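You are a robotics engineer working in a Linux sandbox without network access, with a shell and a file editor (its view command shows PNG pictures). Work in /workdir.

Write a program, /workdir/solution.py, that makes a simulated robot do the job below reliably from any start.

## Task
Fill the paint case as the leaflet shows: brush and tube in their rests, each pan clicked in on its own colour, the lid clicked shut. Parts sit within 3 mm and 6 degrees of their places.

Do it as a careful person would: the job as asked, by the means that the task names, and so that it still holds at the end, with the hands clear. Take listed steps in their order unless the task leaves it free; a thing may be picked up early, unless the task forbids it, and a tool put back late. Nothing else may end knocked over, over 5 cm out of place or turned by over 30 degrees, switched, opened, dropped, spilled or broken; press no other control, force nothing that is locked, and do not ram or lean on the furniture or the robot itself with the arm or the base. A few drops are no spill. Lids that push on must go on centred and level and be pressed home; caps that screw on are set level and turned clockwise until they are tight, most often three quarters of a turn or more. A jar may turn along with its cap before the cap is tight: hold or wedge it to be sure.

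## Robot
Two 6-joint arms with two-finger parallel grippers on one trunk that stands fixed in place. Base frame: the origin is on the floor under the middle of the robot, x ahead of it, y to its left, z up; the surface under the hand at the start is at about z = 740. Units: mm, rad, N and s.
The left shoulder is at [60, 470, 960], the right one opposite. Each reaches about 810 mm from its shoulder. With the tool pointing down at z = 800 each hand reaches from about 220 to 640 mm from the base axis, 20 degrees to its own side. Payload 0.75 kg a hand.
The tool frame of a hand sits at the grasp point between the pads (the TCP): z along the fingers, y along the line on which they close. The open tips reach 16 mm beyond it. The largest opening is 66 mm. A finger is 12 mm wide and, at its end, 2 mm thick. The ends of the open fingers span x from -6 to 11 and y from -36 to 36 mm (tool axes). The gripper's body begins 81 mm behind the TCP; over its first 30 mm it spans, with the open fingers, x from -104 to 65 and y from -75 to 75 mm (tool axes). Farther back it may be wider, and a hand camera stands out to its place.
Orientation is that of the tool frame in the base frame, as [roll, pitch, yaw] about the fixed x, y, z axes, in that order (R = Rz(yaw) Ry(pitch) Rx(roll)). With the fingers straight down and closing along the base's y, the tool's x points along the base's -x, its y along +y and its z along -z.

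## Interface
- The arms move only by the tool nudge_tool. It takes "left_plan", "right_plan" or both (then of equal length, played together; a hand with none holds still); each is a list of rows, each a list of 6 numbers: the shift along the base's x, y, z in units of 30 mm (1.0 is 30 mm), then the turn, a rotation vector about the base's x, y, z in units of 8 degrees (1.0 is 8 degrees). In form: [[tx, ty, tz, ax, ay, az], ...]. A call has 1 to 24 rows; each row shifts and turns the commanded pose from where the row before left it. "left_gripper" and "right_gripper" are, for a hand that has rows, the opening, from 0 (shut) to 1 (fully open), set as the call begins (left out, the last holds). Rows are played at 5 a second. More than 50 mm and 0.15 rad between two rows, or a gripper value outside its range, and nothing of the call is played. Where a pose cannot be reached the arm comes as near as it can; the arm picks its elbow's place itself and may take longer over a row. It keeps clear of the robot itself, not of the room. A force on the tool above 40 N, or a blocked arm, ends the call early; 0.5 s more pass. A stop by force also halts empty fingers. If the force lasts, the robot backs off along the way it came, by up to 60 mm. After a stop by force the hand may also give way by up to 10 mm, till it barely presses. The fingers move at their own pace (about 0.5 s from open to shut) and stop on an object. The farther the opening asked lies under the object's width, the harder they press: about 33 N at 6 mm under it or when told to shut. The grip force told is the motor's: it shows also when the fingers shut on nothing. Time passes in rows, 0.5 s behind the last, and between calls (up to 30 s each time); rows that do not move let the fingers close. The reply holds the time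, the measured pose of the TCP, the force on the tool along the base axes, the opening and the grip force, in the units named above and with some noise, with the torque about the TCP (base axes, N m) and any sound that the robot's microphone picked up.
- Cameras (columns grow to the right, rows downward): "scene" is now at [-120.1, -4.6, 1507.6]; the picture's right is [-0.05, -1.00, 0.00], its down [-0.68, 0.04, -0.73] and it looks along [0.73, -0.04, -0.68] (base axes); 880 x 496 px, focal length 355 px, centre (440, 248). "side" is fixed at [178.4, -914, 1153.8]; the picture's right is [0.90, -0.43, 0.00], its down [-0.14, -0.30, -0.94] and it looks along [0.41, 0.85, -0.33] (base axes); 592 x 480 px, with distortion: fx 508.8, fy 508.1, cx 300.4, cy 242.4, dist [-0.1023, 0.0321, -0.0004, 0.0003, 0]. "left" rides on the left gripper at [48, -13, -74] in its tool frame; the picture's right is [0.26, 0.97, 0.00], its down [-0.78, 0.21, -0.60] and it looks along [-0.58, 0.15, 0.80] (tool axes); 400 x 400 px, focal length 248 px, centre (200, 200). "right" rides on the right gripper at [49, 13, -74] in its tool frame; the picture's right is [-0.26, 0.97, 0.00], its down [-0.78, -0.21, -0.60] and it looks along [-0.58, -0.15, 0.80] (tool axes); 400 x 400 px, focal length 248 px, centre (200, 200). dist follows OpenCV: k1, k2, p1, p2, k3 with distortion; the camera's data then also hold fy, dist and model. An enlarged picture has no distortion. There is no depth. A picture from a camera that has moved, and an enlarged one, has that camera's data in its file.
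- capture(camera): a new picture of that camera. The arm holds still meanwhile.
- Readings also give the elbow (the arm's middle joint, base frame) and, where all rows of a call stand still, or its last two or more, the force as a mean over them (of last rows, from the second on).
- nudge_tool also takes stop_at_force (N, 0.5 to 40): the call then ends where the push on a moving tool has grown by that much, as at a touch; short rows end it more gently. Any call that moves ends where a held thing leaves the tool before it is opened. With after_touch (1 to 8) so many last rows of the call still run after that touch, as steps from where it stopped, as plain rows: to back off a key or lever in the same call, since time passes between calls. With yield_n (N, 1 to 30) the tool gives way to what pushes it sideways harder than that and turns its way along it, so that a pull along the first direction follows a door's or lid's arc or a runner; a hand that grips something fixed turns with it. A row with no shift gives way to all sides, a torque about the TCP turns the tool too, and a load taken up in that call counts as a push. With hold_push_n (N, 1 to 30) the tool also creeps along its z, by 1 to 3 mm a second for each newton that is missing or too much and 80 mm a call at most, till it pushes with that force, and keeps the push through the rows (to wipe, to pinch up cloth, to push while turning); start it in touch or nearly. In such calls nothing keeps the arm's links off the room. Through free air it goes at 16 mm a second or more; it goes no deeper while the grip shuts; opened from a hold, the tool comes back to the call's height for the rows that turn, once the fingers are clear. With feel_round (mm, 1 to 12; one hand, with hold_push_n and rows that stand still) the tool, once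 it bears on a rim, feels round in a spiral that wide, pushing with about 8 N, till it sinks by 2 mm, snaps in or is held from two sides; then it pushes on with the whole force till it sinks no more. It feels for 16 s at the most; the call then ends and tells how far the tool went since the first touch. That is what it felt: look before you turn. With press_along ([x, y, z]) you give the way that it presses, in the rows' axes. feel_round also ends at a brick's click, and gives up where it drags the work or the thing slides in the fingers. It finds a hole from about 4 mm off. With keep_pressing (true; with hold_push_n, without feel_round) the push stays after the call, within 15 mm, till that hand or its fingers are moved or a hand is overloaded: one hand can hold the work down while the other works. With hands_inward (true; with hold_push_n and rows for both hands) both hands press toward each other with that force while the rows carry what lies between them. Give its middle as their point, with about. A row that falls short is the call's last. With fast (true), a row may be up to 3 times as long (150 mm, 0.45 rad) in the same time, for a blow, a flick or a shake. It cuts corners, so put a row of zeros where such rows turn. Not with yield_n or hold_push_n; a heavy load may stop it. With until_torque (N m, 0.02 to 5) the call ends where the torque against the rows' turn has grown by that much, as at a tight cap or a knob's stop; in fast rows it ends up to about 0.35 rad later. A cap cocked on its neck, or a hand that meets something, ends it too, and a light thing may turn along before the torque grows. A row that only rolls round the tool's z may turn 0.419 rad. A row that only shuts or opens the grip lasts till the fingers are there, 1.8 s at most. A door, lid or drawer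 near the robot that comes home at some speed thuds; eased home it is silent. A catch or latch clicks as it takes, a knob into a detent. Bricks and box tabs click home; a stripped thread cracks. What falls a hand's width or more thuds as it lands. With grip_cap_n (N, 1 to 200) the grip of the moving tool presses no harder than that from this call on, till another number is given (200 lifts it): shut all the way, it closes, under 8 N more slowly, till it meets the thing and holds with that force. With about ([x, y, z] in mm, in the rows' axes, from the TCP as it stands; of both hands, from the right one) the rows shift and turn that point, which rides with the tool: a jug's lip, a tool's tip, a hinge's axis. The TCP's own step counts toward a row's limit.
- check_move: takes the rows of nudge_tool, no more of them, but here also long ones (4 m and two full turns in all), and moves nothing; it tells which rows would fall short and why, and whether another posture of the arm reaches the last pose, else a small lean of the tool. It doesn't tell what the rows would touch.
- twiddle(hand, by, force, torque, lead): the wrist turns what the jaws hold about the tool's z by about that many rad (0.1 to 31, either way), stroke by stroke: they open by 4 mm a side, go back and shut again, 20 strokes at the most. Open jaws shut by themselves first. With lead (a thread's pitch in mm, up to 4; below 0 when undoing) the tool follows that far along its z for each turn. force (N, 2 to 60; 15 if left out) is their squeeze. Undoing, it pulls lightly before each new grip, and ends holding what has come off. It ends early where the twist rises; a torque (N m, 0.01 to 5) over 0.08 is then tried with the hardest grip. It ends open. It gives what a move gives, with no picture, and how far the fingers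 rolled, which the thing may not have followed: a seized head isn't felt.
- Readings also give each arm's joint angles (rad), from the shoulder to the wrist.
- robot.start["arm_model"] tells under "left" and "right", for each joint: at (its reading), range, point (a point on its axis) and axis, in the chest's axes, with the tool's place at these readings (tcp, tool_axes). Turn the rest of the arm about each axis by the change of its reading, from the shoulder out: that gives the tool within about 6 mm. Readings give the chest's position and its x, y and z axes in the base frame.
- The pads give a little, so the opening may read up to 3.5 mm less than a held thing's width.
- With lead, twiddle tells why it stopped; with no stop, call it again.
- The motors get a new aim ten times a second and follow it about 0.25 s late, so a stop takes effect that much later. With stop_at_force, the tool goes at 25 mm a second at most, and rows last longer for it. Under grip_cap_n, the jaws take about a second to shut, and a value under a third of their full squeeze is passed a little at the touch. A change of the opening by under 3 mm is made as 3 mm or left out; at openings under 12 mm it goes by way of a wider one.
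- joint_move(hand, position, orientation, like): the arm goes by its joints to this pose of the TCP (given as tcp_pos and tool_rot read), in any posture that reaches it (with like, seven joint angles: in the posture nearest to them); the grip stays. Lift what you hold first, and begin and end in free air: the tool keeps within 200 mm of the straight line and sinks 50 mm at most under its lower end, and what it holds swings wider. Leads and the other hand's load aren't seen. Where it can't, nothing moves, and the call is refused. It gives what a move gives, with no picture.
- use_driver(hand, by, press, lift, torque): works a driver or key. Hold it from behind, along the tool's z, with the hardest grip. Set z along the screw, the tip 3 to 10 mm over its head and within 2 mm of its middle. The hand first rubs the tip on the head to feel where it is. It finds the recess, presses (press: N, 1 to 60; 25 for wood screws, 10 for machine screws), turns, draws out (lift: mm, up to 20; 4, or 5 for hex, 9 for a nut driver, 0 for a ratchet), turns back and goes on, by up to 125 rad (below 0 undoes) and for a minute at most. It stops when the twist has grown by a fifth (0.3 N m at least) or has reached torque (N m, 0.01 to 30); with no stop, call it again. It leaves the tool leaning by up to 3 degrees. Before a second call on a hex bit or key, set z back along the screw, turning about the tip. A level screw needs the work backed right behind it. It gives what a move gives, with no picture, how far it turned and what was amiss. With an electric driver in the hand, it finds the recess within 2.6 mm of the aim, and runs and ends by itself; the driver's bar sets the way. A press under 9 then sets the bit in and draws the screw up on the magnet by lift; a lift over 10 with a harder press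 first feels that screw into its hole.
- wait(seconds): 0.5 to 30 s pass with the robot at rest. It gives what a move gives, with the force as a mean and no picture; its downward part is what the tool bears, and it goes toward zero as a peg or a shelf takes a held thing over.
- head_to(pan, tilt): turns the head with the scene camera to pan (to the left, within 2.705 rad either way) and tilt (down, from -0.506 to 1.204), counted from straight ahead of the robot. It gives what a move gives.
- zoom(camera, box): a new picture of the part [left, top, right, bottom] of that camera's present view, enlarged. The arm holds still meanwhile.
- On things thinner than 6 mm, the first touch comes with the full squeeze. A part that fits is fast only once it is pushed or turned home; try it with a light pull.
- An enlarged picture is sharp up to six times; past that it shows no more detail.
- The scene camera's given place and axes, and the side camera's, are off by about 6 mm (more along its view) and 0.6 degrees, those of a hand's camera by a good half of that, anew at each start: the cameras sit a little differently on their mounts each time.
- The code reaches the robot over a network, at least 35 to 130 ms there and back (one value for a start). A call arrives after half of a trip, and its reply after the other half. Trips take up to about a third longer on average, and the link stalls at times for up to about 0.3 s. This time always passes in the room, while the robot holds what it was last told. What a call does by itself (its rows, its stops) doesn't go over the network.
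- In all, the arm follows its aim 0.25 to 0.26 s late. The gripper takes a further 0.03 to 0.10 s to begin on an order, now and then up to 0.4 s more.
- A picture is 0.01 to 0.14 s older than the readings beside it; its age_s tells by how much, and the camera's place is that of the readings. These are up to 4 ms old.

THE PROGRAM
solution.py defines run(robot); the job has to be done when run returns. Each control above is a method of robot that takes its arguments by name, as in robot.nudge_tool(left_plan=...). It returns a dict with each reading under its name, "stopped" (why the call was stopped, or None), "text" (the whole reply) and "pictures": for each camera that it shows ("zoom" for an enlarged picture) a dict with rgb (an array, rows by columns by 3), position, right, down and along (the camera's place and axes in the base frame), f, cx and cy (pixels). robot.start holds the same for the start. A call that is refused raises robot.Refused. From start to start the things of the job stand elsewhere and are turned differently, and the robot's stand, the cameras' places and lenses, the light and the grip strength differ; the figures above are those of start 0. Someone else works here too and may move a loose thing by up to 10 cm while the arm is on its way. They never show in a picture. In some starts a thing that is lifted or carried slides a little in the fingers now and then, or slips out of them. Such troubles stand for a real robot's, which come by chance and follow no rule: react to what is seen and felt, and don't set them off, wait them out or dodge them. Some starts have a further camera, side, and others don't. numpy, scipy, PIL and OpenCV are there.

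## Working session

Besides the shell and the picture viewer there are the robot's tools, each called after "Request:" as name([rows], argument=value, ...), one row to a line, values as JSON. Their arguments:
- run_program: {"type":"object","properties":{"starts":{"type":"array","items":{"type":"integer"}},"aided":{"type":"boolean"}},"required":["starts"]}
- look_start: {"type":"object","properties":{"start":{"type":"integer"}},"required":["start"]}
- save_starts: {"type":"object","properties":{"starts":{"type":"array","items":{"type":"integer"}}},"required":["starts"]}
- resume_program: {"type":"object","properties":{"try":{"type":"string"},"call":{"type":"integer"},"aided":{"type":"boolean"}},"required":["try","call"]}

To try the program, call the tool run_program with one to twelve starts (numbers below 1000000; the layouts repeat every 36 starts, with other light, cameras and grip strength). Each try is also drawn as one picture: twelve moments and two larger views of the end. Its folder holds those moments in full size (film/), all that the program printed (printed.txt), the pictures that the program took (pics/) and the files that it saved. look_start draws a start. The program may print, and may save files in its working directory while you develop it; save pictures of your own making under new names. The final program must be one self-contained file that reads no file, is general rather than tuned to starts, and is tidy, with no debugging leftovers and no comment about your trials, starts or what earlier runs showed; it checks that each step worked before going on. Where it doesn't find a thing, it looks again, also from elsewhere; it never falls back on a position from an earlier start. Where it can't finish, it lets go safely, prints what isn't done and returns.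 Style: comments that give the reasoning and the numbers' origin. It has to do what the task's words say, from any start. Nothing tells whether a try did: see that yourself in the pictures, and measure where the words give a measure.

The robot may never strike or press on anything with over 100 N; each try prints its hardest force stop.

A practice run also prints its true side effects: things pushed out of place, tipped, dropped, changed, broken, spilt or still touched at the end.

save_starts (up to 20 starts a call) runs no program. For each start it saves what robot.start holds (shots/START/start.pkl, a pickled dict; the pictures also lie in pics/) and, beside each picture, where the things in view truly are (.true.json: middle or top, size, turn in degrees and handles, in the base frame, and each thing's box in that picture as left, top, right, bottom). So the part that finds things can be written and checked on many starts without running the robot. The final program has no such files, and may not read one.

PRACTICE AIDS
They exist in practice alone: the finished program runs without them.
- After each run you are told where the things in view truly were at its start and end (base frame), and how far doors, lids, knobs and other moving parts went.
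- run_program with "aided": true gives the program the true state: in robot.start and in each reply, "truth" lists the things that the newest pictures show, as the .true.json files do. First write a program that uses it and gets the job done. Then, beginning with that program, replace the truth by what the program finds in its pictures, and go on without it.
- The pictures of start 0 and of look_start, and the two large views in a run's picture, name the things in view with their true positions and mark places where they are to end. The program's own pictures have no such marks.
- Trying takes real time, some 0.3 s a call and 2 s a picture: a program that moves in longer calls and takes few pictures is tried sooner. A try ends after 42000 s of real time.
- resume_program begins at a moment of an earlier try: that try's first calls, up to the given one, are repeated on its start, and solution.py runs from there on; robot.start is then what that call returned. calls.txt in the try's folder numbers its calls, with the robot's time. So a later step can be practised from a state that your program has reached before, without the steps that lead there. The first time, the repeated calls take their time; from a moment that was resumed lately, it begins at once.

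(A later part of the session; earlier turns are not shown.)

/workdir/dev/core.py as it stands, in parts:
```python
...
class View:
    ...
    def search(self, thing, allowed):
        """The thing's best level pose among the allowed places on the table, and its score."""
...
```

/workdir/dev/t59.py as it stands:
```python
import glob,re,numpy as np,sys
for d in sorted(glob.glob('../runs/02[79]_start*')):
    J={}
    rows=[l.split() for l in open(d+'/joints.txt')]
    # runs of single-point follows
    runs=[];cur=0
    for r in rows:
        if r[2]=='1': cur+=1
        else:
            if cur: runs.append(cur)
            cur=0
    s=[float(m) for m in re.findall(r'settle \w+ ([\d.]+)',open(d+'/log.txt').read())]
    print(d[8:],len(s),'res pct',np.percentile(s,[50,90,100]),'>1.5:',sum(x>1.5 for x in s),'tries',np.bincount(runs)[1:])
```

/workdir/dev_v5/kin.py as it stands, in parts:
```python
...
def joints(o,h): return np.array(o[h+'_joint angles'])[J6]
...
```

```bash
cd /workdir/runs; rm -rf ../dev_v6; mkdir ../dev_v6; cp ../dev/*.py ../dev_v6/; for s in 73 74 75 76; do grep -B1 "## [23][0-9] Setback" 030_start$s/log.txt | head -1| cut -c1-170; done; echo; awk '$1>=500 && $1<=530' 030_start73/log.txt | grep -v "press\|   off" | cut -c1-190; echo; awk '($1>=420 && $1<=475) || $1>=625' 030_start76/log.txt | grep -v "settle\|press\|   off\|search" | cut -c1-190; echo; awk '$1>=468 && $1<=492' 030_start80/log.txt | grep -v "press\|   off" | cut -c1-190
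```

```text
29  locate case KNOWN share 0.03 n 5 moved [-5.1 13.7 -0.3] [ 0.  -0.  -1.9] at [523.9  98.9 745.7] -16.0 true ([471.0, 118.0, 747.0], -13.0, 0)
38  locate case KNOWN share 0.07 n 13 moved [4.4 2.2 1.1] [-0.  -0.1  5.8] at [380.5 -52.1 747.1] 2.2 true ([321.0, -50.0, 747.0], -4.0, 0)
25  locate case KNOWN share 0.05 n 10 moved [-3.  -1.2  0. ] [-0.  -0.   4.4] at [ 478.  -104.9  746. ] 161.6 true ([430.0, -42.0, 747.0], 161.0, 0)
25  locate case KNOWN share 0.00 n 0 moved [-3.9  5.6  0. ] [0.  0.  3.2] at [477.2 -46.  746. ] -175.2 true ([456.0, -109.0, 748.0], -163.0, 0)

501    REPLY nudge_tool None ['heard: snap']
502  push white True
502 == put_in black t 894.8
502  move left 1.3 41 None [394.7  15.2 752.7]
505  locate black LYING share 0.70 n 62 moved [0.4 0.7 0.7] [ 0. -0.  0.] at [562.2 354.5 751.7] 94.0 true ([566.0, 356.0, 751.0], 172.0, 0)
505  move left 1.3 41 None [394.7  15.2 752.7]
506  settle left 0.8 [ 0.5 -0.3  0.5] F [-1.9  0.7 -1.1] lean 8 at [560.9 354.9 768.7]
508  settle left 0.5 [ 0.3  0.4 -0.1] F [ 1.2  0.3 -0.6] lean 8 at [563.  354.3 752.9]
509  grip left 0 -> 28.4 F [ 0.5 -0.8  0.6]
512  locate black HELD share 0.93 n 62 moved [-1.7 -0.1 -0. ] [-0.1 -0.   0. ] at [396.   16.4 780.3] -54.3 true ([400.0, 17.0, 781.0], 129.0, 0)
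512  locate case KNOWN share 0.43 n 37 moved [-0.2  1.2  0.2] [-0.2 -0.1 -0.6] at [353.9   5.7 746.2] 75.2 true ([358.0, 6.0, 747.0], 75.0, 0)
512 ## 512 Setback: the case is not where it was.
518  grip left 37 -> 37.5 F [ 2.1  0.1 -1.3]
523 == survey {'tray': [593, 348], 'black': [562, 356], 'lid': [596, -279], 'case': [355, 5]}
523  slide None
523 == put_in black t 935.9
523  move left 1.3 41 None [394.2  14.  753. ]
525  locate black LYING share 0.69 n 60 moved [-0.4 -0.3  0.1] [0.  0.  0.1] at [561.8 355.4 751.8] 56.7 true ([565.0, 357.0, 751.0], 165.0, 0)
525  move left 1.3 41 None [394.2  14.  753. ]
526  settle left 1.0 [0.9 0.4 0.1] F [-1.1 -0.6 -0.8] lean 8 at [560.5 355.7 768.9]
527  settle left 1.1 [1.  0.2 0.6] F [-0.1 -0.8 -1.1] lean 8 at [562.6 355.2 753. ]
528  grip left 0 -> 28.5 F [ 2.3 -0.8  0. ]

423  grip right 37 -> 37.4 F [ 0.7  0.9 -0.6]
424 == put_in grey t 778.0
424  move right 21.7 41 None [ 290. -160.  747.]
428  locate grey LYING share 0.33 n 29 moved [-0.6 -0.4  4.2] [-0.1  0.  -0.2] at [ 290.4 -155.8  755.3] -5.4 true ([289.0, -162.0, 755.0], 94.0, 90)
428  locate grey TUMBLED share 0.48 n 45 moved [-1.3 -1.6 10.6] [-15.3 -19.6   2.2] at [ 291.6 -149.4  756.1] 104.2 true ([289.0, -162.0, 755.0], 94.0, 90)
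428 ## 428 Setback: the grey is not where it was.
429  grip right 66.0 -> 65.5 F [ 0.3 -0.1 -0.4]
431  FAR right [ 21.2  25.5 -26.3] room -0.18 [ 3.1  5.3 -0.9]
434 == survey {'tray': [551, -362], 'grey': None, 'white': [527, 193], 'black': [442, 175], 'lid': [551, -406], 'case': [390, 15]}
434  slide None
436  spot grey score 0.42 None [289.0, -162.0, 755.0]
438  spot grey score 0.42 (array([479.2,  91.5, 754.7]), np.float64(0.47), 22) [289.0, -162.0, 755.0]
440  spot grey score 0.47 None [289.0, -162.0, 755.0]
442  spot grey score 0.50 None [289.0, -162.0, 755.0]
444  spot grey score 0.33 None [289.0, -162.0, 755.0]
446  spot grey score 0.41 (array([471.9,  92.4, 755. ]), np.float64(0.55), 28) [289.0, -162.0, 755.0]
450  spot grey score 0.34 None [289.0, -162.0, 755.0]
452  spot grey score 0.47 (array([ 291.6, -162. ,  754.6]), np.float64(0.6), 36) [289.0, -162.0, 755.0]
452  spot grey score 0.42 None [289.0, -162.0, 755.0]
452  spot grey score 0.42 (array([479.2,  91.5, 754.7]), np.float64(0.47), 22) [289.0, -162.0, 755.0]
452  spot grey score 0.47 None [289.0, -162.0, 755.0]
452  spot grey score 0.50 None [289.0, -162.0, 755.0]
452  spot grey score 0.33 None [289.0, -162.0, 755.0]
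452  spot grey score 0.41 (array([471.9,  92.4, 755. ]), np.float64(0.55), 28) [289.0, -162.0, 755.0]
452  spot grey score 0.34 None [289.0, -162.0, 755.0]
452  spot grey score 0.47 (array([ 291.6, -162. ,  754.6]), np.float64(0.6), 36) [289.0, -162.0, 755.0]
452 == put_in grey t 847.7
452  move right 1.3 41 None [329.4  43.8 753. ]
454  locate grey LYING share 0.40 n 33 moved [ 1.2 -2.6 -1.5] [ 0.   0.  -0.4] at [ 291.7 -159.1  753.1] 153.2 true ([289.0, -162.0, 755.0], 94.0, 90)
454  locate grey TUMBLED share 0.65 n 41 moved [ 4.1 -4.9  1.7] [47.4 48.5 -0.2] at [ 290.1 -155.8  756.3] 177.9 true ([289.0, -162.0, 755.0], 94.0, 90)
454  move right 18.6 41 None [ 290. -160.  747.]
460  grip right 0 -> 28.3 F [-0.6  0.5 -1.1]
463    REPLY nudge_tool stopped in row 6 (right hand): the held thing left the tool; the commanded pose is now the measured one ['stopped in row 6 (right hand): the held thing left the tool;
463 ## 463 Setback: the right arm stopped: stopped in row 6 (right hand): the held thing left the tool; the commanded pose is now the measured one.
464  grip right 7.0 -> 6.0 F [-0.3  0.5 -0.8]
465  FAR right [2.4 3.1 4.9] room 0.3 [-1.8 -0.4  0. ]
466  FAR right [3.8 2.7 4.1] room 0.23 [1.4 1.7 0.4]
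469 == survey {'tray': [551, -362], 'grey': [266, -145], 'white': [527, 193], 'black': [442, 175], 'lid': [551, -406], 'case': [390, 15]}
469  slide None
469 == put_in grey t 892.4
469  move right 1.6 41 None [329.4  43.8 753. ]
472  locate grey LYING share 0.94 n 79 moved [ 3.5 -0.7 -3.9] [-0.1 -0.   0.4] at [ 269.2 -146.8  750.8] -11.2 true ([267.0, -148.0, 747.0], 168.0, 180)
472  move right 1.6 41 None [329.4  43.8 753. ]
626  locate lid LYING share 1.00 n 135 moved [ 4.7 -0.9  2.1] [-0.1  0.  -0.2] at [ 546.2 -405.5  746.1] 179.8 true ([542.0, -407.0, 762.0], -1.0, 0)
626  move right 0.6 24 None [391.1  12.4 747. ]
628  locate lid ENDWISE share 0.99 n 136 moved [ 0.4 -0.8 -1. ] [ 0.2  0.  -0. ] at [ 545.9 -404.6  745.1] 179.8 true ([542.0, -407.0, 762.0], -1.0, 0)
628  move right 0.6 24 None [391.1  12.4 747. ]
632  grip right 0 -> 13.3 F [-1.7 -0.6 -0.5]
635  locate case KNOWN share 0.83 n 170 moved [ 1.2  0.4 -0.1] [-0.3 -0.1 -0. ] at [389.9  11.9 745.9] -172.3 true ([390.0, 11.0, 747.0], -173.0, 0)
639  FAR right [-0.1  0.9  6.2] room 0.26 [-2.6 -2.4  8.2]
640  FAR right [-0.1  1.4  9.3] room 0.26 [-4.4 -5.7  7.6]
641    REPLY nudge_tool None ['heard: snap']
641  FAR right [-0.   1.7 10. ] room 0.25 [-7.1 -9.1  6.4]
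642  FAR right [ 0.1  1.9 11.2] room 0.25 [ -8.1 -10.4   7.9]
643  FAR right [ 0.2  2.3 12. ] room 0.25 [-7.4 -8.7 11.6]
644  FAR right [ 0.2  2.4 12.8] room 0.25 [ -8.4 -10.8   9.3]
644  lower lid False [0.1 1.  6.2] [ -8.4 -10.8   9.3]
645  FAR right [ -1.9  -2.9 -12.5] room 0.3 [ 2.5  5.8 -6.4]
646  locate case KNOWN share 0.40 n 83 moved [2.4 4.8 2.5] [0.1 0.1 2.6] at [388.2   6.8 748.5] -169.7 true ([388.0, 7.0, 757.0], -173.0, 1)
646 ## 646 Setback: the case is not where it was.
647  grip right 20.3 -> 20.3 F [-0.5 -0.6 -1.8]
649  FAR right [ 0.3  0.3 -5.9] room 0.32 [4.9 8.1 0. ]
652 == survey {'tray': [551, -362], 'case': [389, 9]}
652  slide None
652 ## 652 The case is filled and shut.
653 VERDICT ok ['tube [-0.8  0.4  0. ] 0', 'brush [-0.3 -0.9  0. ] 0']

469  locate lid ENDWISE share 1.00 n 129 moved [-0.9  1.4 -0.7] [-0.2 -0.  -0.2] at [ 537.5 -310.4  744.9] -3.1 true ([542.0, -305.0, 762.0], -3.0, 0)
469  move right 0.3 24 None [363.8  12.1 746.6]
472  settle right 0.5 [ 0.4  0.1 -0.2] F [-2.  -1.  -0.7] lean 8 at [ 535.8 -310.2  787.9]
473  settle right 1.2 [-0.3  1.2  0.1] F [-0.9 -1.2  0.4] lean 8 at [ 538.  -310.3  772.1]
474  grip right 0 -> 13.2 F [-1.  -0.1 -0.3]
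475    REPLY nudge_tool stopped in row 7 (right hand): the held thing left the tool; the commanded pose is now the measured one ['stopped in row 7 (right hand): the held thing left the tool;
475 ## 475 Setback: the right arm stopped: stopped in row 7 (right hand): the held thing left the tool; the commanded pose is now the measured one.
476  grip right 7.0 -> 6.0 F [ 1.6  0.4 -0.6]
477  FAR right [5.  1.7 8.6] room 0.72 [ 0.1  0.  -1.6]
478  FAR right [5.3 1.7 8.9] room 0.77 [-0.2 -1.2 -0.9]
481 == survey {'tray': [536, 354], 'lid': [540, -312], 'case': [365, 13]}
481  slide None
483  locate tube KNOWN share 0.88 n 82 moved [-2.4  0.  -0.2] [-0.   0.  -0.2] at [399.1  85.9 754.9] 64.6 true ([399.0, 90.0, 755.0], 65.0, 0)
483  locate case KNOWN share 0.75 n 126 moved [-1.1  0.8 -0.3] [ 0.  -0.  -0.2] at [363.5  12.1 745.7] 64.6 true ([364.0, 16.0, 747.0], 65.0, 0)
483  inspect tube 0.46 miss [-1.3 -0.4  0.1] true (array([-1.4, -0.4,  0. ]), 0)
485  locate brush KNOWN share 0.94 n 104 moved [-0.1 -0.1  0.6] [-0.  -0.1  0.3] at [346.8 -23.3 755.3] 64.9 true ([348.0, -20.0, 755.0], 65.0, 0)
485  locate case KNOWN share 0.84 n 239 moved [ 0.1 -0.1  0.9] [0.2 0.1 0.2] at [363.6  12.1 746.9] 64.8 true ([364.0, 16.0, 747.0], 65.0, 0)
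485  inspect brush 0.09 miss [-0.2  0.2 -0.6] true (array([-0.4, -0.7,  0. ]), 0)
485 == put_in lid t 893.8
485  move right 0.3 24 None [363.6  12.1 746.9]
489  locate lid LYING share 1.00 n 127 moved [ 3.  -0.4  1.8] [-0.1 -0.  -0.1] at [ 537.2 -311.7  745.8] 176.6 true ([540.0, -305.0, 762.0], -3.0, 0)
489  move right 0.3 24 None [363.6  12.1 746.9]
492  locate lid ENDWISE share 1.00 n 130 moved [ 1.2 -1.4 -2.3] [ 0.1 -0.  -0.2] at [ 536.2 -310.2  743.5] 176.4 true ([540.0, -305.0, 762.0], -3.0, 0)
492  move right 0.3 24 None [363.6  12.1 746.9]
```

```bash
cd /workdir/dev; sed -i 's/02\[79\]_start/030_start/' t59.py; python t59.py; cd ../runs; for d in 030_*; do echo $d $(grep "== put_in" $d/log.txt | awk '{print $4}' | uniq -c | awk '$1>1{print $2"x"$1}'); done; grep -h "inspect \(tube\|brush\)" 030_start73/log.txt 030_start81/log.txt | cut -c1-120
```

```text
030_start73 77 res pct [0.9  1.72 4.6 ] >1.5: 10 tries [30 11  3  3 14]
030_start74 69 res pct [0.9 1.3 1.9] >1.5: 2 tries [28  9  7  1  3]
030_start75 63 res pct [0.8  1.36 2.  ] >1.5: 4 tries [21  7  4  3  4]
030_start76 78 res pct [1.   1.53 4.8 ] >1.5: 8 tries [34  4  3  2 14]
030_start77 63 res pct [0.9  1.48 2.7 ] >1.5: 3 tries [22 12  1  2  4]
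030_start78 65 res pct [0.9 1.5 2.9] >1.5: 6 tries [34  3  1  2  7]
030_start79 63 res pct [1.   1.58 2.7 ] >1.5: 7 tries [24 11  9  1  6]
030_start80 67 res pct [0.8  1.44 2.2 ] >1.5: 6 tries [28 10  4  1  7]
030_start81 63 res pct [0.9  1.48 2.  ] >1.5: 5 tries [38  7  1  0  1]
030_start82 61 res pct [0.9 1.7 4.4] >1.5: 7 tries [27  5  3  1  8]
030_start73 tubex2 brushx2 blackx2
030_start74 brushx2
030_start75
030_start76 greyx8
030_start77
030_start78
030_start79
030_start80 tubex2 lidx2
030_start81 orangex2
030_start82
90  inspect tube 0.70 miss [ 2.1 -0.2  0. ] true (array([2.1, 0.7, 0. ]), 0)
111  inspect tube 0.10 miss [ 0.1 -0.3 -0.2] true (array([-0.6, -1. ,  0. ]), 0)
149  inspect brush 0.61 miss [1.7 0.5 1. ] true (array([ 0.9, -0.2,  0. ]), 45)
170  inspect brush 0.18 miss [-0.5  0.2  0.3] true (array([-0. , -0.5,  0. ]), 45)
553  inspect tube 0.16 miss [ 0.4 -0.2  1. ] true (array([-0.3, -0.5,  0. ]), 0)
555  inspect brush 0.20 miss [-0.1  0.6 -0.1] true (array([-0.3, -0.2,  0. ]), 45)
76  inspect tube 0.32 miss [ 0.9 -0.3 -0.2] true (array([ 0.6, -1.2,  0. ]), 6)
96  inspect brush 0.47 miss [ 1.4 -0.1  0.4] true (array([ 0.4, -0.4,  0. ]), 0)
421  inspect tube 0.47 miss [ 0.8 -1.1  0.9] true (array([ 1.9, -0.5,  0. ]), 0)
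423  inspect brush 0.64 miss [ 1.9 -0.1 -0.3] true (array([1.6, 0.3, 0. ]), 0)
```

```bash
cd /workdir/runs; n=$(grep -n "== put_in grey" 030_start76/log.txt | head -1 | cut -d: -f1); tail -n +$n 030_start76/log.txt | awk '$1<=424 || ($1>=472 && $1<=575)' | grep -v "   off\|search" | cut -c1-185
```

```text
376 == put_in grey t 675.3
376  move right 2.4 41 None [329.1  43.5 753.3]
379  locate grey LYING share 0.96 n 80 moved [-1.3 -1.  -0.2] [ 0.   0.  -0.2] at [ 645.4 -268.6  750.8] -4.1 true ([643.0, -272.0, 751.0], 90.0, 0)
379  move right 2.4 41 None [329.1  43.5 753.3]
380  settle right 1.0 [-0.4  1.   0.1] F [ 5.5  1.7 -1.1] lean 15 at [ 642.8 -269.4  768. ]
381  FAR right [0.3 1.5 4.9] room 0.21 [-6.  -2.6  0.4]
382  settle right 1.0 [-0.6  0.3 -0.7] F [-1.2 -0.2  1. ] lean 15 at [ 646.8 -268.2  752.6]
383  grip right 0 -> 28.6 F [-4.8 -2.  -0.8]
386  locate grey HELD share 0.88 n 65 moved [ 0.1  0.2 -0.6] [-0.2 -0.1  0. ] at [329.   44.2 781. ] 56.9 true ([329.0, 42.0, 781.0], 129.0, 0)
386  locate case KNOWN share 0.97 n 95 moved [-0.6 -1.4  0.5] [-0.1 -0.  -0. ] at [390.5  16.2 746.5] -173.1 true ([390.0, 13.0, 747.0], -174.0, 0)
389  settle right 0.7 [-0.2  0.7 -0. ] F [ 2.6  4.3 -1.2] lean 15 at [330.1  45.5 765.6]
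391   press 3 [1.  1.6 4.5] [1.  1.5 3.9] 28.6
392   press 7 [ 0.  -0.2  1.9] [ 1.5  2.1 13.8] 28.6
393  lower grey True [-0.2 -0.1  2. ] [1.8 4.3 0.6]
394  grip right 37 -> 37.4 F [ 2.7  3.7 -0.9]
396  locate grey KNOWN share 0.83 n 67 moved [-1.3 -1.5  0.6] [-0.  0.  0.] at [330.7  46.7 755.7] -173.0 true ([330.0, 44.0, 756.0], 129.0, 13)
396  locate case KNOWN share 0.97 n 178 moved [-0.2  0.5  0.1] [-0.   0.1  0. ] at [390.7  15.7 746.1] -173.0 true ([390.0, 13.0, 747.0], -174.0, 0)
396  inspect grey 0.79 miss [-1.2 -2.1  2.7] true (array([-0.6, -1.1,  3. ]), 13)
397  settle right 1.6 [-1.2 -0.1  1. ] F [-1.8 -4.8  0.2] lean 15 at [332.3  48.4 771.2]
399   press 8 [-1.8 -0.1  2.5] [-0.5 -2.5 16.4] 0.0
400   press 11 [-1.8 -0.1  2.5] [-0.9 -0.9 19.4] 0.0
401   press 14 [-1.7 -0.2  2.5] [-1.2 -1.6 19.1] 0.0
402   press 17 [-1.6 -0.2  2.5] [-0.8  0.6 24.1] 0.0
403   press 20 [-1.6 -0.2  2.4] [ 0.7  2.5 27. ] 0.0
404   press 23 [-1.6 -0.2  2.4] [ 0.9  1.1 29. ] 0.0
405   press 26 [-1.6 -0.3  2.4] [ 0.8  3.4 31.5] 0.0
406   press 29 [-1.6 -0.4  2.4] [ 2.4  3.6 32.9] 0.0
407  push grey False
407 == put_in grey t 727.1
407  move right 47.1 41 None [ 290.  -160.   754.8]
410  locate grey LYING share 0.85 n 71 moved [0.6 0.4 0.2] [0.  0.  0.3] at [330.2  46.3 755.9] -172.7 true ([330.0, 44.0, 756.0], 129.0, 12)
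410  locate case KNOWN share 0.90 n 159 moved [0.2 0.3 1.4] [ 0.1 -0.  -0.1] at [390.6  15.4 747.4] -173.1 true ([390.0, 13.0, 747.0], -174.0, 0)
410  move right 49.6 41 None [ 290.  -160.   754.8]
411  settle right 0.9 [ 0.3 -0.6  0.6] F [-2.8 -2.7 -0.4] lean 40 at [333.6  35.2 769.6]
417  settle right 0.4 [0.2 0.1 0.3] F [ 1.8  0.7 -0.2] lean 40 at [330.5  45.  757.4]
418  grip right 0 -> 29.1 F [1.1 0.9 0.1]
423  grip right 37 -> 37.4 F [ 0.7  0.9 -0.6]
424 == put_in grey t 778.0
424  move right 21.7 41 None [ 290. -160.  747.]
472  locate grey LYING share 0.94 n 79 moved [ 3.5 -0.7 -3.9] [-0.1 -0.   0.4] at [ 269.2 -146.8  750.8] -11.2 true ([267.0, -148.0, 747.0], 168.0, 180)
472  move right 1.6 41 None [329.4  43.8 753. ]
473  settle right 1.5 [0.8 0.5 1.2] F [-0.9 -0.5 -0.2] lean 8 at [ 269.8 -147.7  767. ]
477  settle right 0.3 [-0.3 -0.2 -0. ] F [-0.4  0.  -0.5] lean 8 at [ 268.7 -145.8  751.2]
478  grip right 0 -> 28.6 F [-0.5  1.  -1.1]
480  locate grey HELD share 0.95 n 60 moved [-0.  -0.  -2.2] [-0.   0.2 -0. ] at [329.7  42.7 779.5] 66.8 true ([330.0, 41.0, 779.0], 116.0, 180)
480  locate case KNOWN share 0.96 n 77 moved [0.5 0.1 0.4] [-0.  -0.1  0. ] at [389.9  14.9 746.4] -173.0 true ([390.0, 13.0, 747.0], -174.0, 0)
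482  settle right 0.6 [0.1 0.3 0.5] F [-0.3 -1.2  0.1] lean 8 at [329.2  44.2 765.8]
484   press 3 [-0.  -0.8  0.6] [0.8 0.8 1.9] 28.6
485   press 7 [ 0.2 -0.8  0.5] [-0.9  0.1  7.4] 28.6
486  lower grey True [ 0.1 -0.8  0.5] [ 2.8  4.7 -0.1]
487  grip right 37 -> 37.4 F [ 3.   4.5 -1.2]
489  locate grey KNOWN share 0.92 n 77 moved [ 0.4  0.7 -0.7] [ 0.1 -0.  -0.1] at [328.7  43.  754.3] -173.1 true ([329.0, 42.0, 753.0], 117.0, 180)
489  locate case KNOWN share 0.93 n 127 moved [-0.1  0.3  0.1] [-0.1 -0.   0.2] at [390.1  14.7 746.1] -172.8 true ([390.0, 13.0, 747.0], -174.0, 0)
489  inspect grey 0.15 miss [0.4 0.2 1.2] true (array([0.6, 0.8, 0. ]), 180)
490  settle right 0.4 [-0.1 -0.1  0.4] F [ 0.2 -0.1 -0.6] lean 8 at [330.7  47.1 770.7]
492   press 8 [ 0.2 -0.5 -0. ] [ 1.   1.5 14. ] 0.0
493   press 11 [ 0.2 -0.5 -0. ] [-0.9 -2.1 15.5] 0.0
494   press 14 [ 0.2 -0.5 -0. ] [ 1.9  2.5 18.3] 0.0
495   press 17 [ 0.3 -0.5 -0. ] [ 1.9  5.7 22. ] 0.0
496   press 20 [ 0.3 -0.6 -0. ] [ 3.1  4.2 23.5] 0.0
497   press 23 [ 0.2 -0.7 -0. ] [ 1.2  2.8 24.8] 0.0
498   press 26 [ 0.2 -0.7 -0. ] [ 2.2  6.4 27.9] 0.0
499   press 29 [ 0.2 -0.8 -0. ] [ 1.9  3.3 28.6] 0.0
500  push grey False
500 == put_in grey t 943.3
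500  move right 50.8 41 None [ 290.  -160.   754.8]
503  locate grey LYING share 0.89 n 76 moved [-0.5 -1.2 -1. ] [-0.   0.  -0.1] at [329.   44.2 753.3] -173.2 true ([329.0, 41.0, 753.0], 117.0, 180)
503  locate case KNOWN share 0.91 n 166 moved [-0.4 -0.7  1.2] [ 0.1 -0.1  0.1] at [390.4  15.4 747.2] -172.7 true ([390.0, 12.0, 747.0], -174.0, 0)
503  move right 58.4 41 None [ 290.  -160.   754.8]
505  settle right 0.4 [ 0.1 -0.4  0.1] F [-0.6  0.3 -0.6] lean 40 at [332.4  32.9 767.7]
507  settle right 1.3 [-0.2  0.4  1.2] F [ 1.8  1.5 -1.1] lean 40 at [329.4  42.8 755.5]
508  grip right 0 -> 28.3 F [0.1 1.7 0.3]
513  grip right 37 -> 37.4 F [ 1.3  0.  -1. ]
514 == put_in grey t 991.8
514  move right 21.7 41 None [ 290. -160.  747.]
518  locate grey LYING share 0.49 n 46 moved [-0.9  0.2  5.8] [ 0.  -0.   0.7] at [ 289.8 -154.2  755.7] 178.7 true ([288.0, -161.0, 755.0], -1.0, 90)
518  locate grey TUMBLED share 0.47 n 45 moved [-1.8 -1.3 13.6] [-11.6 -23.6   3.8] at [ 291.3 -146.4  756.5] 104.9 true ([288.0, -161.0, 755.0], -1.0, 90)
518  move right 21.7 41 None [ 290. -160.  747.]
524  settle right 2.5 [1.3 0.5 2.1] F [ 0.8  2.  -0.4] lean 50 at [ 289.9 -143.5  764.7]
527  settle right 1.2 [-0.8 -0.6 -0.7] F [ 1.3  2.6 -1.4] lean 50 at [ 289.8 -155.8  754.4]
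528  grip right 0 -> 28.3 F [-0.1  2.7  0.2]
533  grip right 37 -> 37.4 F [-0.1 -0.4  1.6]
534 == put_in grey t 1051.2
534  move right 1.4 41 None [329.3  43.9 754.2]
537  locate grey LYING share 0.92 n 77 moved [0.1 0.3 0.6] [-0.1  0.   0.2] at [ 290.1 -159.7  747.6] 0.2 true ([287.0, -162.0, 747.0], -162.0, 0)
537  move right 1.4 41 None [329.3  43.9 754.2]
538  settle right 1.3 [ 0.8 -0.5  0.9] F [-0.2 -0.8 -0.4] lean 8 at [ 289.8 -161.1  764.6]
541  settle right 0.4 [-0.4  0.  -0. ] F [-1.5 -0.1 -1.1] lean 8 at [ 290.2 -158.9  748.8]
542  grip right 0 -> 28.3 F [ 0.4 -0.2  0.6]
544  locate grey HELD share 0.90 n 56 moved [-0.3 -0.  -0.5] [0. 0. 0.] at [327.8  41.9 781.8] 57.5 true ([328.0, 40.0, 782.0], 176.0, 0)
544  locate case KNOWN share 0.96 n 101 moved [ 0.8  1.2 -0.1] [-0.  -0.1 -0. ] at [389.7  14.1 745.9] -172.7 true ([389.0, 12.0, 747.0], -173.0, 0)
546  settle right 0.9 [-0.1  0.4 -0.7] F [ 1.8  5.1 -0.6] lean 8 at [329.3  43.7 763.8]
548   press 3 [-0.2 -0.5  1.6] [1.6 2.1 2.6] 28.3
549   press 7 [-0.2 -0.9  1.5] [ 0.  -0.6  8.8] 28.3
550  lower grey True [-0.4 -1.1  1.8] [-0.2 -0.3 -0.7]
551  grip right 37 -> 37.2 F [ 0.4 -0.2 -0.9]
553  locate grey KNOWN share 0.94 n 79 moved [ 0.6  0.4 -0.4] [ 0.1 -0.1  0. ] at [328.1  42.1 754.1] -172.7 true ([328.0, 40.0, 755.0], 176.0, 0)
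553  locate case KNOWN share 0.97 n 179 moved [ 0.1  0.4 -0.2] [-0.1 -0.1  0.3] at [389.7  13.7 745.8] -172.4 true ([389.0, 11.0, 747.0], -173.0, 0)
553  inspect grey 0.13 miss [ 0.2 -0.3  1.2] true (array([ 0. , -0.2,  2. ]), 0)
554  settle right 1.5 [-0.8 -1.3  0.1] F [-1.1 -1.5  0. ] lean 8 at [330.6  45.3 770.5]
556   press 8 [ 0.  -0.8  1.5] [ 1.8  3.5 11.8] 0.0
557   press 11 [-0.2 -0.9  1.2] [ 0.   0.7 15. ] 0.0
558    REPLY nudge_tool None ['heard: snap']
558   press 14 [ 0.1 -0.9  0.5] [ 1.3  2.8 16.5] 0.0
559  push grey True
559 == put_in white t 1094.5
559  move left 1.1 41 None [290.7  36.7 752.9]
564  locate white LYING share 0.88 n 75 moved [-2.2 -2.3  0.4] [-0.  -0.1  1.1] at [529.5 195.1 751.4] 169.6 true ([531.0, 191.0, 751.0], 126.0, 0)
564  move left 1.1 41 None [290.7  36.7 752.9]
565  settle left 0.8 [ 0.5 -0.2 -0.7] F [ 5.1 -2.8 -0.4] lean 0 at [529.6 195.1 767.9]
569  settle left 0.4 [-0.1  0.4 -0.1] F [ 2.1 -0.5 -0.4] lean 0 at [529.6 195.1 751.9]
570  grip left 0 -> 28.6 F [ 1.6 -2.   0.2]
573  locate white HELD share 0.74 n 49 moved [-0.3  0.2  0.3] [-0.  0. -0.] at [290.7  37.1 780.5] -32.4 true ([290.0, 35.0, 781.0], 124.0, 0)
573  locate case KNOWN share 0.97 n 97 moved [-0.4 -0.4  0.1] [0.  0.1 0.2] at [390.   14.1 746.1] -172.2 true ([389.0, 11.0, 747.0], -173.0, 0)
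```

```bash
cd /workdir/dev; cat > t61.py <<'E'
import glob,re,numpy as np
np.set_printoptions(precision=2,suppress=True,linewidth=160)
def vec(s): return np.array(s.split(),float)
R=[]
for d in sorted(glob.glob('../runs/02[5679]_start*')+glob.glob('../runs/03*_start*')):
    cur=None
    for l in open(d+'/log.txt'):
        m=re.search(r'press (\d+) \[(.*?)\] \[(.*?)\]',l)
        if m:
            f=int(m[1])
            if f==3: cur=dict(d=d[8:],n=l.split()[0],h3=vec(m[2]),push=[]); R.append(cur)
            elif cur is not None and f==7: cur['h7']=vec(m[2])
            elif cur is not None and 'res' not in cur: cur['push'].append(vec(m[2])[2])
        if cur is None: continue
        m=re.search(r' lower (\w+) (\w+)',l)
        if m and 'low' not in cur: cur['low']=m[2]=='True'; cur['name']=m[1]
        m=re.search(r'inspect (\w+) ([\d.]+) miss \[(.*?)\].*, (\d+)\)',l)
        if m and m[1]==cur.get('name') and 'ins' not in cur: cur['ins']=float(m[2]); cur['tilt']=int(m[4]); cur['mz']=vec(m[3])[2]
        m=re.search(r' push (\w+) (\w+)',l)
        if m and m[1]==cur.get('name'): cur['res']=m[2]=='True'
print(len(R),'h3',np.percentile([r['h3'][2] for r in R],[1,10,50,90,99]),'ins',np.percentile([r['ins'] for r in R if 'ins' in r],[50,90,99]))
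ok=[r for r in R if r.get('res') and len(r['push'])>1]
print('before snap',np.percentile([r['push'][-2] for r in ok],[0,1,10,50,90,99]),'after',np.percentile([r['push'][-1] for r in ok],[0,1,10,50,90,99]))
for r in R:
    if r['h3'][2]>3.3 or r.get('tilt',0)>3 or r.get('res')==False or r.get('ins',0)>.65: print(r['d'],r['n'],r.get('name'),r['h3'],r.get('h7'),r.get('low'),'ins',r.get('ins'),r.get('mz'),'tilt',r.get('tilt'),r.get('res'),r['push'][-1:])
E
python t61.py
```

```text
541 h3 [-0.1   0.7   1.6   4.4   6.06] ins [0.16 0.45 1.07]
before snap [-2.   -1.   -0.2   0.6   1.4   1.94] after [-2.6  -1.94 -1.   -0.2   0.5   1.1 ]
025_start12 209 blue [-0.3  0.9  6.7] [0.  0.1 3. ] True ins None None tilt None None []
025_start12 226 purple [-0.  -0.8  3.9] [ 0.1 -1.   3.9] False ins None None tilt None None []
025_start12 376 grey [-0.5 -0.3  2.8] [ 0.2 -0.4  2.3] True ins 0.79 3.9 tilt 0 True [np.float64(-0.3)]
025_start15 119 red [ 1.9 -2.1  4.6] [ 1.  -0.7  1.9] True ins 0.09 1.3 tilt 0 True [np.float64(-0.3)]
025_start15 156 yellow [ 1.4 -1.4  4.5] [ 0.2 -0.1  1.2] True ins 0.17 0.8 tilt 0 True [np.float64(-0.3)]
025_start15 318 teal [ 0.6 -0.8  4. ] [ 0.8 -0.7  4. ] False ins None None tilt None None []
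025_start15 326 teal [ 1.2 -0.7  4.1] [ 1.3 -0.7  4.1] False ins None None tilt None None []
025_start37 237 purple [-0.2 -0.5  3.7] [-1.2  0.   0.1] True ins None None tilt None None []
025_start37 407 white [-0.  -0.1  4.7] [-0.5 -0.2  0.8] True ins None None tilt None None []
025_start37 425 black [1.6 0.1 5. ] [ 1.8 -0.   4.9] False ins None None tilt None None []
025_start37 435 black [1.7 0.1 4.6] [1.6 0.1 4.5] False ins None None tilt None None []
025_start38 393 pink [ 0.5 -1.4  3.5] [ 0.2 -0.9  2.7] True ins 1.06 1.4 tilt 13 None []
025_start38 416 pink [1.5 1.3 5.9] [ 0.1 -1.  -0.1] True ins 0.12 0.2 tilt 0 True [np.float64(-0.1)]
025_start38 470 teal [-0.1 -1.3  4.2] [-1.   0.1  0.3] True ins None None tilt None None []
025_start38 541 white [ 1.6 -0.   3.4] [1.5 0.2 3.1] True ins 0.49 0.9 tilt 0 True [np.float64(-0.2)]
025_start41 177 orange [2.  1.  5.9] [ 0.7 -0.6  3.4] False ins None None tilt None None []
025_start41 185 orange [0.8 0.4 4.3] [ 0.1 -1.   1.7] True ins 0.12 1.0 tilt 0 True [np.float64(0.0)]
025_start41 267 pink [-0.5 -0.2  1.3] [-0.2 -0.3  0.9] True ins 0.84 1.6 tilt 14 None [np.float64(3.6)]
025_start43 294 green [ 2.  -2.3  4.7] [ 1.2 -0.6  2.3] True ins 0.08 1.8 tilt 0 True [np.float64(-0.4)]
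025_start45 168 yellow [-0.5 -1.2  3.7] [-1.4 -0.3  1.2] True ins 0.03 0.6 tilt 0 True [np.float64(-0.3)]
025_start49 182 orange [0.5 1.3 4.4] [-0.5  0.5  1.5] True ins 0.06 1.1 tilt 0 True [np.float64(0.9)]
026_start38 400 white [2.  1.1 4.4] [2.  1.2 4.3] False ins None None tilt None None []
026_start38 407 white [0.7 0.4 4.5] [-0.7  3.1  2.2] True ins 1.09 1.0 tilt 0 None []
026_start41 399 grey [0.3 1.3 1. ] [0.1 0.6 0.4] True ins 0.98 4.9 tilt 0 None []
026_start41 420 grey [-0.2  0.9  5.7] [-0.3  1.1  5.1] False ins None None tilt None None []
026_start41 430 grey [ 2.3 -2.2  7.8] [ 2.2 -2.1  7.8] False ins None None tilt None None []
026_start41 438 grey [ 0.1 -0.7  5.7] [ 0.2 -0.5  5.4] False ins 1.3 0.4 tilt 14 None []
026_start41 483 white [ 0.7 -0.   2.2] [ 0.2  0.3 -0.1] True ins 1.33 5.0 tilt 0 None []
026_start53 158 red [ 1.9 -2.3  5. ] [ 2.  -2.3  5.1] False ins None None tilt None None []
026_start53 168 red [ 2.6 -2.7  5. ] [ 2.6 -2.5  4.7] False ins None None tilt None None []
026_start53 178 red [ 1.6 -1.2  4.7] [ 1.4 -1.   4.3] False ins 0.63 1.1 tilt 9 True [np.float64(0.4)]
026_start53 210 yellow [ 2.3 -2.2  5.6] [ 2.4 -2.   5.7] False ins None None tilt None None []
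026_start53 220 yellow [ 1.5 -2.9  6. ] [ 1.6 -2.7  5.9] False ins None None tilt None None []
026_start53 230 yellow [ 2.1 -2.6  6.1] [ 2.2 -2.4  6.2] False ins 0.25 1.2 tilt 0 True [np.float64(1.5)]
026_start53 258 orange [0.3 0.7 4.4] [-0.5  0.4  2. ] True ins 0.2 2.0 tilt 0 True [np.float64(0.7)]
026_start53 312 purple [ 1.1 -0.9  6.1] [ 1.2 -0.9  6.2] False ins None None tilt None None []
026_start53 350 pink [ 1.5 -1.7  4.9] [ 1.4 -1.5  4.4] False ins None None tilt None None []
026_start53 359 pink [ 0.4 -1.5  5.1] [ 0.5 -1.4  5.2] False ins None None tilt None None []
026_start54 314 green [ 1.3 -0.6  5. ] [-0.1  0.7  1.2] True ins 0.16 0.4 tilt 0 True [np.float64(-0.4)]
026_start55 122 red [ 0.1 -0.6  3.4] [-1.1  1.1  0.8] True ins 0.09 1.2 tilt 0 True [np.float64(-0.4)]
026_start55 360 grey [0.1 0.6 2.2] [-1.1 -0.9 -0.2] True ins 0.79 3.8 tilt 0 True [np.float64(-0.1)]
026_start56 150 red [ 0.1 -1.5  3.8] [-0.  -0.5  0.2] True ins None None tilt None None []
026_start56 219 blue [0.2 0.4 3.5] [ 0.  -0.4  0.1] True ins None None tilt None None []
026_start56 266 pink [ 2.  -1.3  5. ] [ 2.1 -1.2  4.8] False ins None None tilt None None []
026_start56 276 pink [ 1.  -0.3  4. ] [-0.6 -0.   1. ] True ins 0.07 0.8 tilt 0 True [np.float64(-0.3)]
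026_start56 303 green [ 2.1 -0.2  5. ] [ 2.3 -0.7  5. ] False ins None None tilt None None []
026_start56 313 green [ 2.6 -1.5  5.3] [ 2.7 -1.4  5.2] False ins None None tilt None None []
026_start56 323 green [ 2.5 -1.   4.5] [ 2.7 -0.9  4.5] False ins 0.12 0.3 tilt 0 True [np.float64(-0.8)]
026_start56 353 teal [ 2.1 -0.9  3.8] [ 2.3 -0.9  3.6] False ins None None tilt None None []
026_start56 363 teal [ 3.3 -1.2  4.1] [ 3.3 -1.2  4.1] False ins None None tilt None None []
026_start56 370 teal [ 1.8 -1.   4.1] [ 1.9 -1.   4.1] False ins 0.19 0.7 tilt 0 True [np.float64(-1.0)]
026_start66 208 blue [0.  0.5 4.5] [-0.1 -0.1  1.6] True ins 0.15 1.1 tilt 0 True [np.float64(0.5)]
026_start66 256 pink [ 0.7 -0.2  3.7] [-0.2  0.3  1.6] True ins 0.14 0.6 tilt 0 True [np.float64(-1.1)]
026_start66 308 teal [ 1.5 -1.4  4.4] [ 1.  -0.3  2.3] True ins 1.1 1.4 tilt 14 None []
026_start66 379 grey [1.3 0.2 0.6] [1.4 0.1 0.5] True ins 0.98 3.9 tilt 0 None []
026_start69 245 orange [0.3 0.4 3.9] [-0.4 -0.1  0.3] True ins None None tilt None None []
026_start69 292 purple [ 1.  -0.1  3.6] [0.3 0.4 2.2] True ins 0.04 0.5 tilt 0 True [np.float64(0.4)]
026_start69 481 black [1.6 0.2 2.1] [1.6 0.1 1.8] True ins 0.8 5.2 tilt 0 True [np.float64(0.6)]
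027_start52 196 yellow [ 0.7 -1.8  4.2] [ 0.9 -0.1  0.3] True ins None None tilt None None []
027_start52 290 pink [ 0.7 -0.4  4.3] [ 0.6 -0.1  1.6] True ins 0.28 1.0 tilt 0 True [np.float64(-0.7)]
027_start52 430 white [1.1 0.2 3.5] [1.2 0.3 2.7] True ins 0.33 4.9 tilt 0 True [np.float64(2.3)]
027_start57 321 pink [ 1.  -1.1  4.4] [0.3 0.8 1.5] True ins 0.04 0.9 tilt 0 True [np.float64(-0.2)]
027_start57 372 teal [-0.  -0.6  3.6] [-0.  -0.2  1.5] True ins 0.28 1.4 tilt 0 True [np.float64(-0.9)]
027_start59 370 grey [-0.1  0.9  4.1] [-0.5  0.2  3.3] False ins None None tilt None None []
027_start59 377 grey [1.8 2.6 6.3] [1.8 2.3 5.2] False ins None None tilt None None []
027_start59 387 grey [0.2 1.1 4.6] [0.3 1.2 4.6] False ins 1.01 4.0 tilt 14 None []
027_start60 146 red [-0.  -0.9  4.6] [-0.8  0.5  1.3] True ins 0.2 0.3 tilt 0 True [np.float64(0.4)]
027_start60 414 white [0.3 0.1 3.1] [0.3 0.1 3.1] True ins 0.95 6.2 tilt 0 None []
027_start61 276 purple [ 0.9 -0.5  4.1] [-0.  -0.  -0.1] True ins None None tilt None None []
027_start61 356 teal [ 2.  -1.   4.3] [ 2.  -1.3  4. ] False ins None None tilt None None []
027_start61 391 brown [0.9 0.5 4.2] [ 0.3 -0.3  1.5] True ins 0.1 1.4 tilt 0 True [np.float64(0.6)]
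027_start62 147 red [0.9 0.  3.7] [0.7 0.1 1.3] True ins 0.03 1.1 tilt 0 True [np.float64(-0.1)]
027_start62 177 yellow [ 1.  -1.3  3.5] [0.8 0.2 0.7] True ins 0.13 1.1 tilt 0 True [np.float64(-0.3)]
027_start62 382 grey [-0.1 -0.1  1.1] [-0.3 -0.3  0.4] True ins 0.88 3.7 tilt 0 True [np.float64(-0.1)]
027_start63 139 red [ 0.5 -0.3  3.8] [0.3 0.4 1.6] True ins 0.11 1.4 tilt 0 True [np.float64(-0.0)]
027_start63 294 green [ 1.  -0.2  3.7] [0.7 1.2 0.7] True ins 0.14 1.1 tilt 0 True [np.float64(-0.2)]
027_start63 352 brown [-0.2  0.5  3.7] [-0.8 -0.2 -0.5] True ins None None tilt None None []
027_start64 221 blue [-0.8 -0.4  3.9] [-1.1 -1.1  1.1] True ins 0.39 -0.1 tilt 0 True [np.float64(0.1)]
027_start64 412 white [0.7 0.4 2.3] [0.8 0.5 2.2] True ins 0.9 6.7 tilt 0 None []
027_start65 433 white [-0.5 -0.3  4.3] [-0.9 -0.2  1.6] True ins 0.47 1.0 tilt 0 True [np.float64(-0.4)]
027_start67 91 red [-0.4 -0.4  3.6] [-1.2 -0.3  0.1] True ins None None tilt None None []
027_start67 110 yellow [ 1.  -2.2  5.2] [ 1.1 -2.2  5.1] False ins None None tilt None None []
027_start67 118 yellow [ 0.2 -1.7  4.7] [ 0.2 -1.7  4.6] False ins None None tilt None None []
027_start67 125 yellow [ 0.3 -1.6  4.6] [ 0.3 -1.6  4.5] False ins 0.22 0.5 tilt 0 True [np.float64(0.6)]
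027_start67 187 blue [1.  1.5 5. ] [ 0.6 -0.3  2.2] True ins 0.5 1.6 tilt 9 True [np.float64(0.2)]
027_start67 270 green [-0.1 -0.6  6. ] [-0.5  1.1  1.5] True ins 0.15 0.3 tilt 0 True [np.float64(-0.4)]
027_start67 298 teal [ 1.  -2.3  5.7] [ 1.1 -2.4  5.5] False ins None None tilt None None []
027_start67 308 teal [ 1.8 -1.2  5.8] [ 1.8 -1.1  5.7] False ins None None tilt None None []
027_start67 318 teal [ 0.1 -0.9  5.5] [ 0.1 -1.   5.1] False ins 0.14 1.0 tilt 0 True [np.float64(0.2)]
027_start67 344 brown [-0.1  0.9  4. ] [ 0.4 -0.1 -0.5] True ins None None tilt None None []
027_start67 417 black [-1.4  0.1  3.7] [-1.3  0.4  2.4] True ins 0.26 0.1 tilt 0 True [np.float64(0.4)]
029_start60 209 yellow [ 0.6 -1.   5. ] [-0.3  0.4  2.9] True ins 0.14 1.3 tilt 0 True [np.float64(0.5)]
029_start60 386 teal [ 0.3 -1.3  4.4] [-0.  -0.4  0.5] True ins 0.22 0.8 tilt 0 True [np.float64(0.4)]
029_start60 469 white [ 1.  -1.1  5. ] [ 1.1 -1.1  4.8] False ins None None tilt None None []
029_start60 478 white [ 1.4 -1.3  5.5] [ 1.4 -1.3  5.3] False ins None None tilt None None []
029_start70 310 orange [0.8 0.7 3.8] [0.7 0.9 3.7] False ins None None tilt None None []
029_start70 621 teal [ 1.6 -0.7  4.7] [ 1.6 -0.5  4.4] False ins None None tilt None None []
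029_start70 631 teal [ 1.4 -0.1  4.3] [ 1.5 -0.1  4.2] False ins None None tilt None None []
029_start70 643 teal [ 2.5 -0.2  6.3] [2.  0.9 4.2] False ins 1.25 1.1 tilt 90 None []
029_start70 680 teal [-0.4  0.9 -0.1] [-0.4  0.8 -1. ] True ins 0.15 1.3 tilt 180 False [np.float64(-0.9)]
029_start70 820 grey [1.1 1.1 3.5] [ 1.2 -0.6  1.4] True ins 0.54 3.0 tilt 0 True [np.float64(-0.2)]
029_start71 353 orange [1.  0.7 3.4] [ 0.1 -0.2  0.5] True ins 0.11 1.2 tilt 0 True [np.float64(0.6)]
029_start71 398 blue [0.2 0.3 2.8] [ 0.2 -0.4  1.8] True ins 0.12 1.1 tilt 180 False [np.float64(0.6)]
029_start71 520 pink [ 1.  -1.3  4.9] [ 0.2 -0.2  1.4] True ins 0.15 1.3 tilt 0 True [np.float64(0.0)]
029_start71 610 brown [0.2 0.5 4.6] [-0.6 -0.2  1.4] True ins 0.06 0.5 tilt 0 True [np.float64(-0.8)]
029_start71 662 white [ 0.8 -2.   5.2] [ 0.8 -2.   5.1] False ins None None tilt None None []
029_start71 674 white [-0.4  0.   4.4] [-0.5  0.7  2.9] True ins 0.41 0.9 tilt 0 True [np.float64(-0.0)]
029_start72 420 pink [-0.   0.   1.4] [-0.1  1.  -0.3] True ins 0.33 0.9 tilt 180 False [np.float64(-0.3)]
029_start72 496 pink [-1.6  1.8  4.4] [-1.4  1.4  3.8] False ins None None tilt None None []
029_start72 542 green [-0.4 -0.6  4.6] [-0.1  0.5  1.5] True ins 0.03 1.1 tilt 0 True [np.float64(-0.4)]
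029_start72 602 brown [0.3 0.3 3.4] [-0.  -0.   3.1] True ins 0.1 1.2 tilt 0 True [np.float64(-0.6)]
029_start72 693 black [ 0.4 -0.6  4.1] [-0.3  0.7  0.6] True ins 0.37 2.9 tilt 0 True [np.float64(0.2)]
030_start73 307 purple [ 0.1 -0.9  3.9] [-0.4 -0.5  0.8] True ins 0.15 1.0 tilt 0 True [np.float64(-0.7)]
030_start73 483 white [ 1.4 -0.7  4.7] [ 1.7 -0.8  4.4] False ins None None tilt None None []
030_start73 491 white [-0.4 -0.6  3.6] [-1.1 -0.1  1.1] True ins 0.34 1.5 tilt 0 True [np.float64(-0.2)]
030_start74 410 grey [ 0.7 -0.2  4. ] [ 0.  -0.7  1.6] True ins 0.28 1.3 tilt 0 True [np.float64(-0.5)]
030_start74 434 white [0.8 1.9 4.6] [-0.3  3.1  2.1] True ins 0.68 0.6 tilt 0 True [np.float64(0.2)]
030_start75 315 teal [ 2.3 -1.6  5.1] [ 0.7 -0.3  2.2] True ins 0.09 1.1 tilt 0 True [np.float64(0.3)]
030_start76 218 blue [0.8 1.4 3.8] [0.6 0.8 1.2] True ins 0.15 1.5 tilt 0 True [np.float64(0.4)]
030_start76 391 grey [1.  1.6 4.5] [ 0.  -0.2  1.9] True ins 0.79 2.7 tilt 13 False [np.float64(2.4)]
030_start76 484 grey [-0.  -0.8  0.6] [ 0.2 -0.8  0.5] True ins 0.15 1.2 tilt 180 False [np.float64(-0.0)]
030_start76 581 white [ 1.7 -1.5  4.7] [0.7 0.6 1.7] True ins 0.15 0.9 tilt 0 True [np.float64(-0.3)]
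030_start79 158 yellow [ 1.6 -0.9  4.3] [ 0.2 -0.5  2.5] True ins 0.13 1.3 tilt 0 True [np.float64(0.2)]
030_start80 218 orange [0.7 1.3 3.9] [-0.3  0.9  0.7] True ins 0.11 0.9 tilt 0 True [np.float64(-0.5)]
030_start80 323 green [ 0.2 -0.1  3.4] [-0.1  0.3 -0.3] True ins None None tilt None None []
030_start80 340 teal [-0.1 -0.4  3.7] [-0.9  0.2  0. ] True ins None None tilt None None []
030_start81 226 purple [-0.5 -0.9  3.6] [-0.3 -0.5  1.4] True ins 0.08 0.9 tilt 0 True [np.float64(-0.4)]
030_start82 200 blue [1.3 0.9 4. ] [0.4 0.1 1.1] True ins 0.11 1.7 tilt 0 True [np.float64(0.3)]
030_start82 424 black [ 0.4 -0.9  3.7] [-0.6 -0.5 -1. ] True ins None None tilt None None [np.float64(-1.2)]
```

```bash
cd /workdir/dev; cat > t62.py <<'E'
import glob,re,numpy as np,sys
from scipy.optimize import least_squares
np.set_printoptions(precision=2,suppress=True,linewidth=160)
D=[];G=[]
ds=sorted(glob.glob('../runs/02[5-9]_start*')+glob.glob('../runs/030_start*'))
for i,d in enumerate(ds):
    for l in open(d+'/joints.txt'):
        r=l.split(); v=np.array(r[3:28],float)
        if abs(v[6:12]).max()>.01 and abs(v[12:18]).max()<25: D.append(np.r_[v,int(r[2])]); G.append(2*i+(r[1]=='right'))
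D=np.array(D);G=np.array(G); q=D[:,:6]; ch=D[:,6:12]; res=D[:,12:18]; hd=D[:,18:24]; held=D[:,24]; n=D[:,25]
fore=q[:,1]+q[:,2]; lean=np.pi-(fore+q[:,4])
low=(n<=12)
print(len(D),low.sum(),'fore',np.percentile(fore,[1,10,50,90,99]),'q1',np.percentile(q[:,1],[1,10,50,90,99]),'q2',np.percentile(q[:,2],[1,10,50,90,99]))
for j in range(6):
    X=np.c_[np.ones(len(D)),hd[:,j],np.sin(fore)-np.sin(fore).mean(),q[:,1]-q[:,1].mean(),q[:,2]-q[:,2].mean(),lean-lean.mean(),held,np.sin(q[:,5]),np.cos(q[:,5])-np.cos(q[:,5]).mean()][low]; y=res[low,j]
    w=np.linalg.lstsq(X,y,rcond=None)[0]; e=y-X@w; g=G[low]
    per=np.array([e[g==k].mean() for k in np.unique(g)]); e2=e-per[np.searchsorted(np.unique(g),g)]
    ph=np.array([(e2*hd[low,j])[g==k].mean() for k in np.unique(g)]); e3=e2-ph[np.searchsorted(np.unique(g),g)]*hd[low,j]
    ac=np.corrcoef(e3[1:],e3[:-1])[0,1]
    print(j,'sd',round(y.std(),2),'posture',round(e.std(),2),'per-arm',round(e2.std(),2),'per-arm friction',round(e3.std(),2),'autocorr',round(ac,2),w,'per sd',round(per.std(),2),round(ph.std(),2))
E
python t62.py
```

```text
16114 12871 fore [1.51 1.81 2.   2.24 2.49] q1 [0.31 0.56 0.82 1.03 1.13] q2 [0.59 0.81 1.18 1.62 2.12]
0 sd 1.63 posture 1.49 per-arm 1.39 per-arm friction 1.36 autocorr 0.41 [ 0.13 -0.68  0.52  0.53  0.72 -0.04  0.04 -0.14  0.06] per sd 0.37 0.25
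1 sd 3.6 posture 3.35 per-arm 3.25 per-arm friction 3.22 autocorr 0.34 [ 0.34 -1.2   0.69  5.78  2.52 -4.3  -0.19  0.08  0.55] per sd 0.87 0.48
2 sd 5.63 posture 5.54 per-arm 5.33 per-arm friction 5.28 autocorr 0.29 [-0.92 -0.59 -4.31 -5.24 -5.1   1.82  0.11  0.08 -0.41] per sd 1.58 0.71
3 sd 2.65 posture 2.59 per-arm 2.51 per-arm friction 2.49 autocorr 0.19 [-0.12 -0.32  5.38  0.47  1.4  -0.47  0.11  0.95 -0.01] per sd 0.64 0.29
4 sd 4.81 posture 4.73 per-arm 4.52 per-arm friction 4.49 autocorr 0.2 [ 0.35 -0.52  6.38  7.34  5.34  1.39 -0.04 -0.1   1.06] per sd 1.22 0.53
5 sd 3.82 posture 3.75 per-arm 3.55 per-arm friction 3.52 autocorr 0.23 [ 0.32 -0.64 -2.66  0.61  0.47 -0.11  0.02 -0.12  0.03] per sd 0.82 0.42
```

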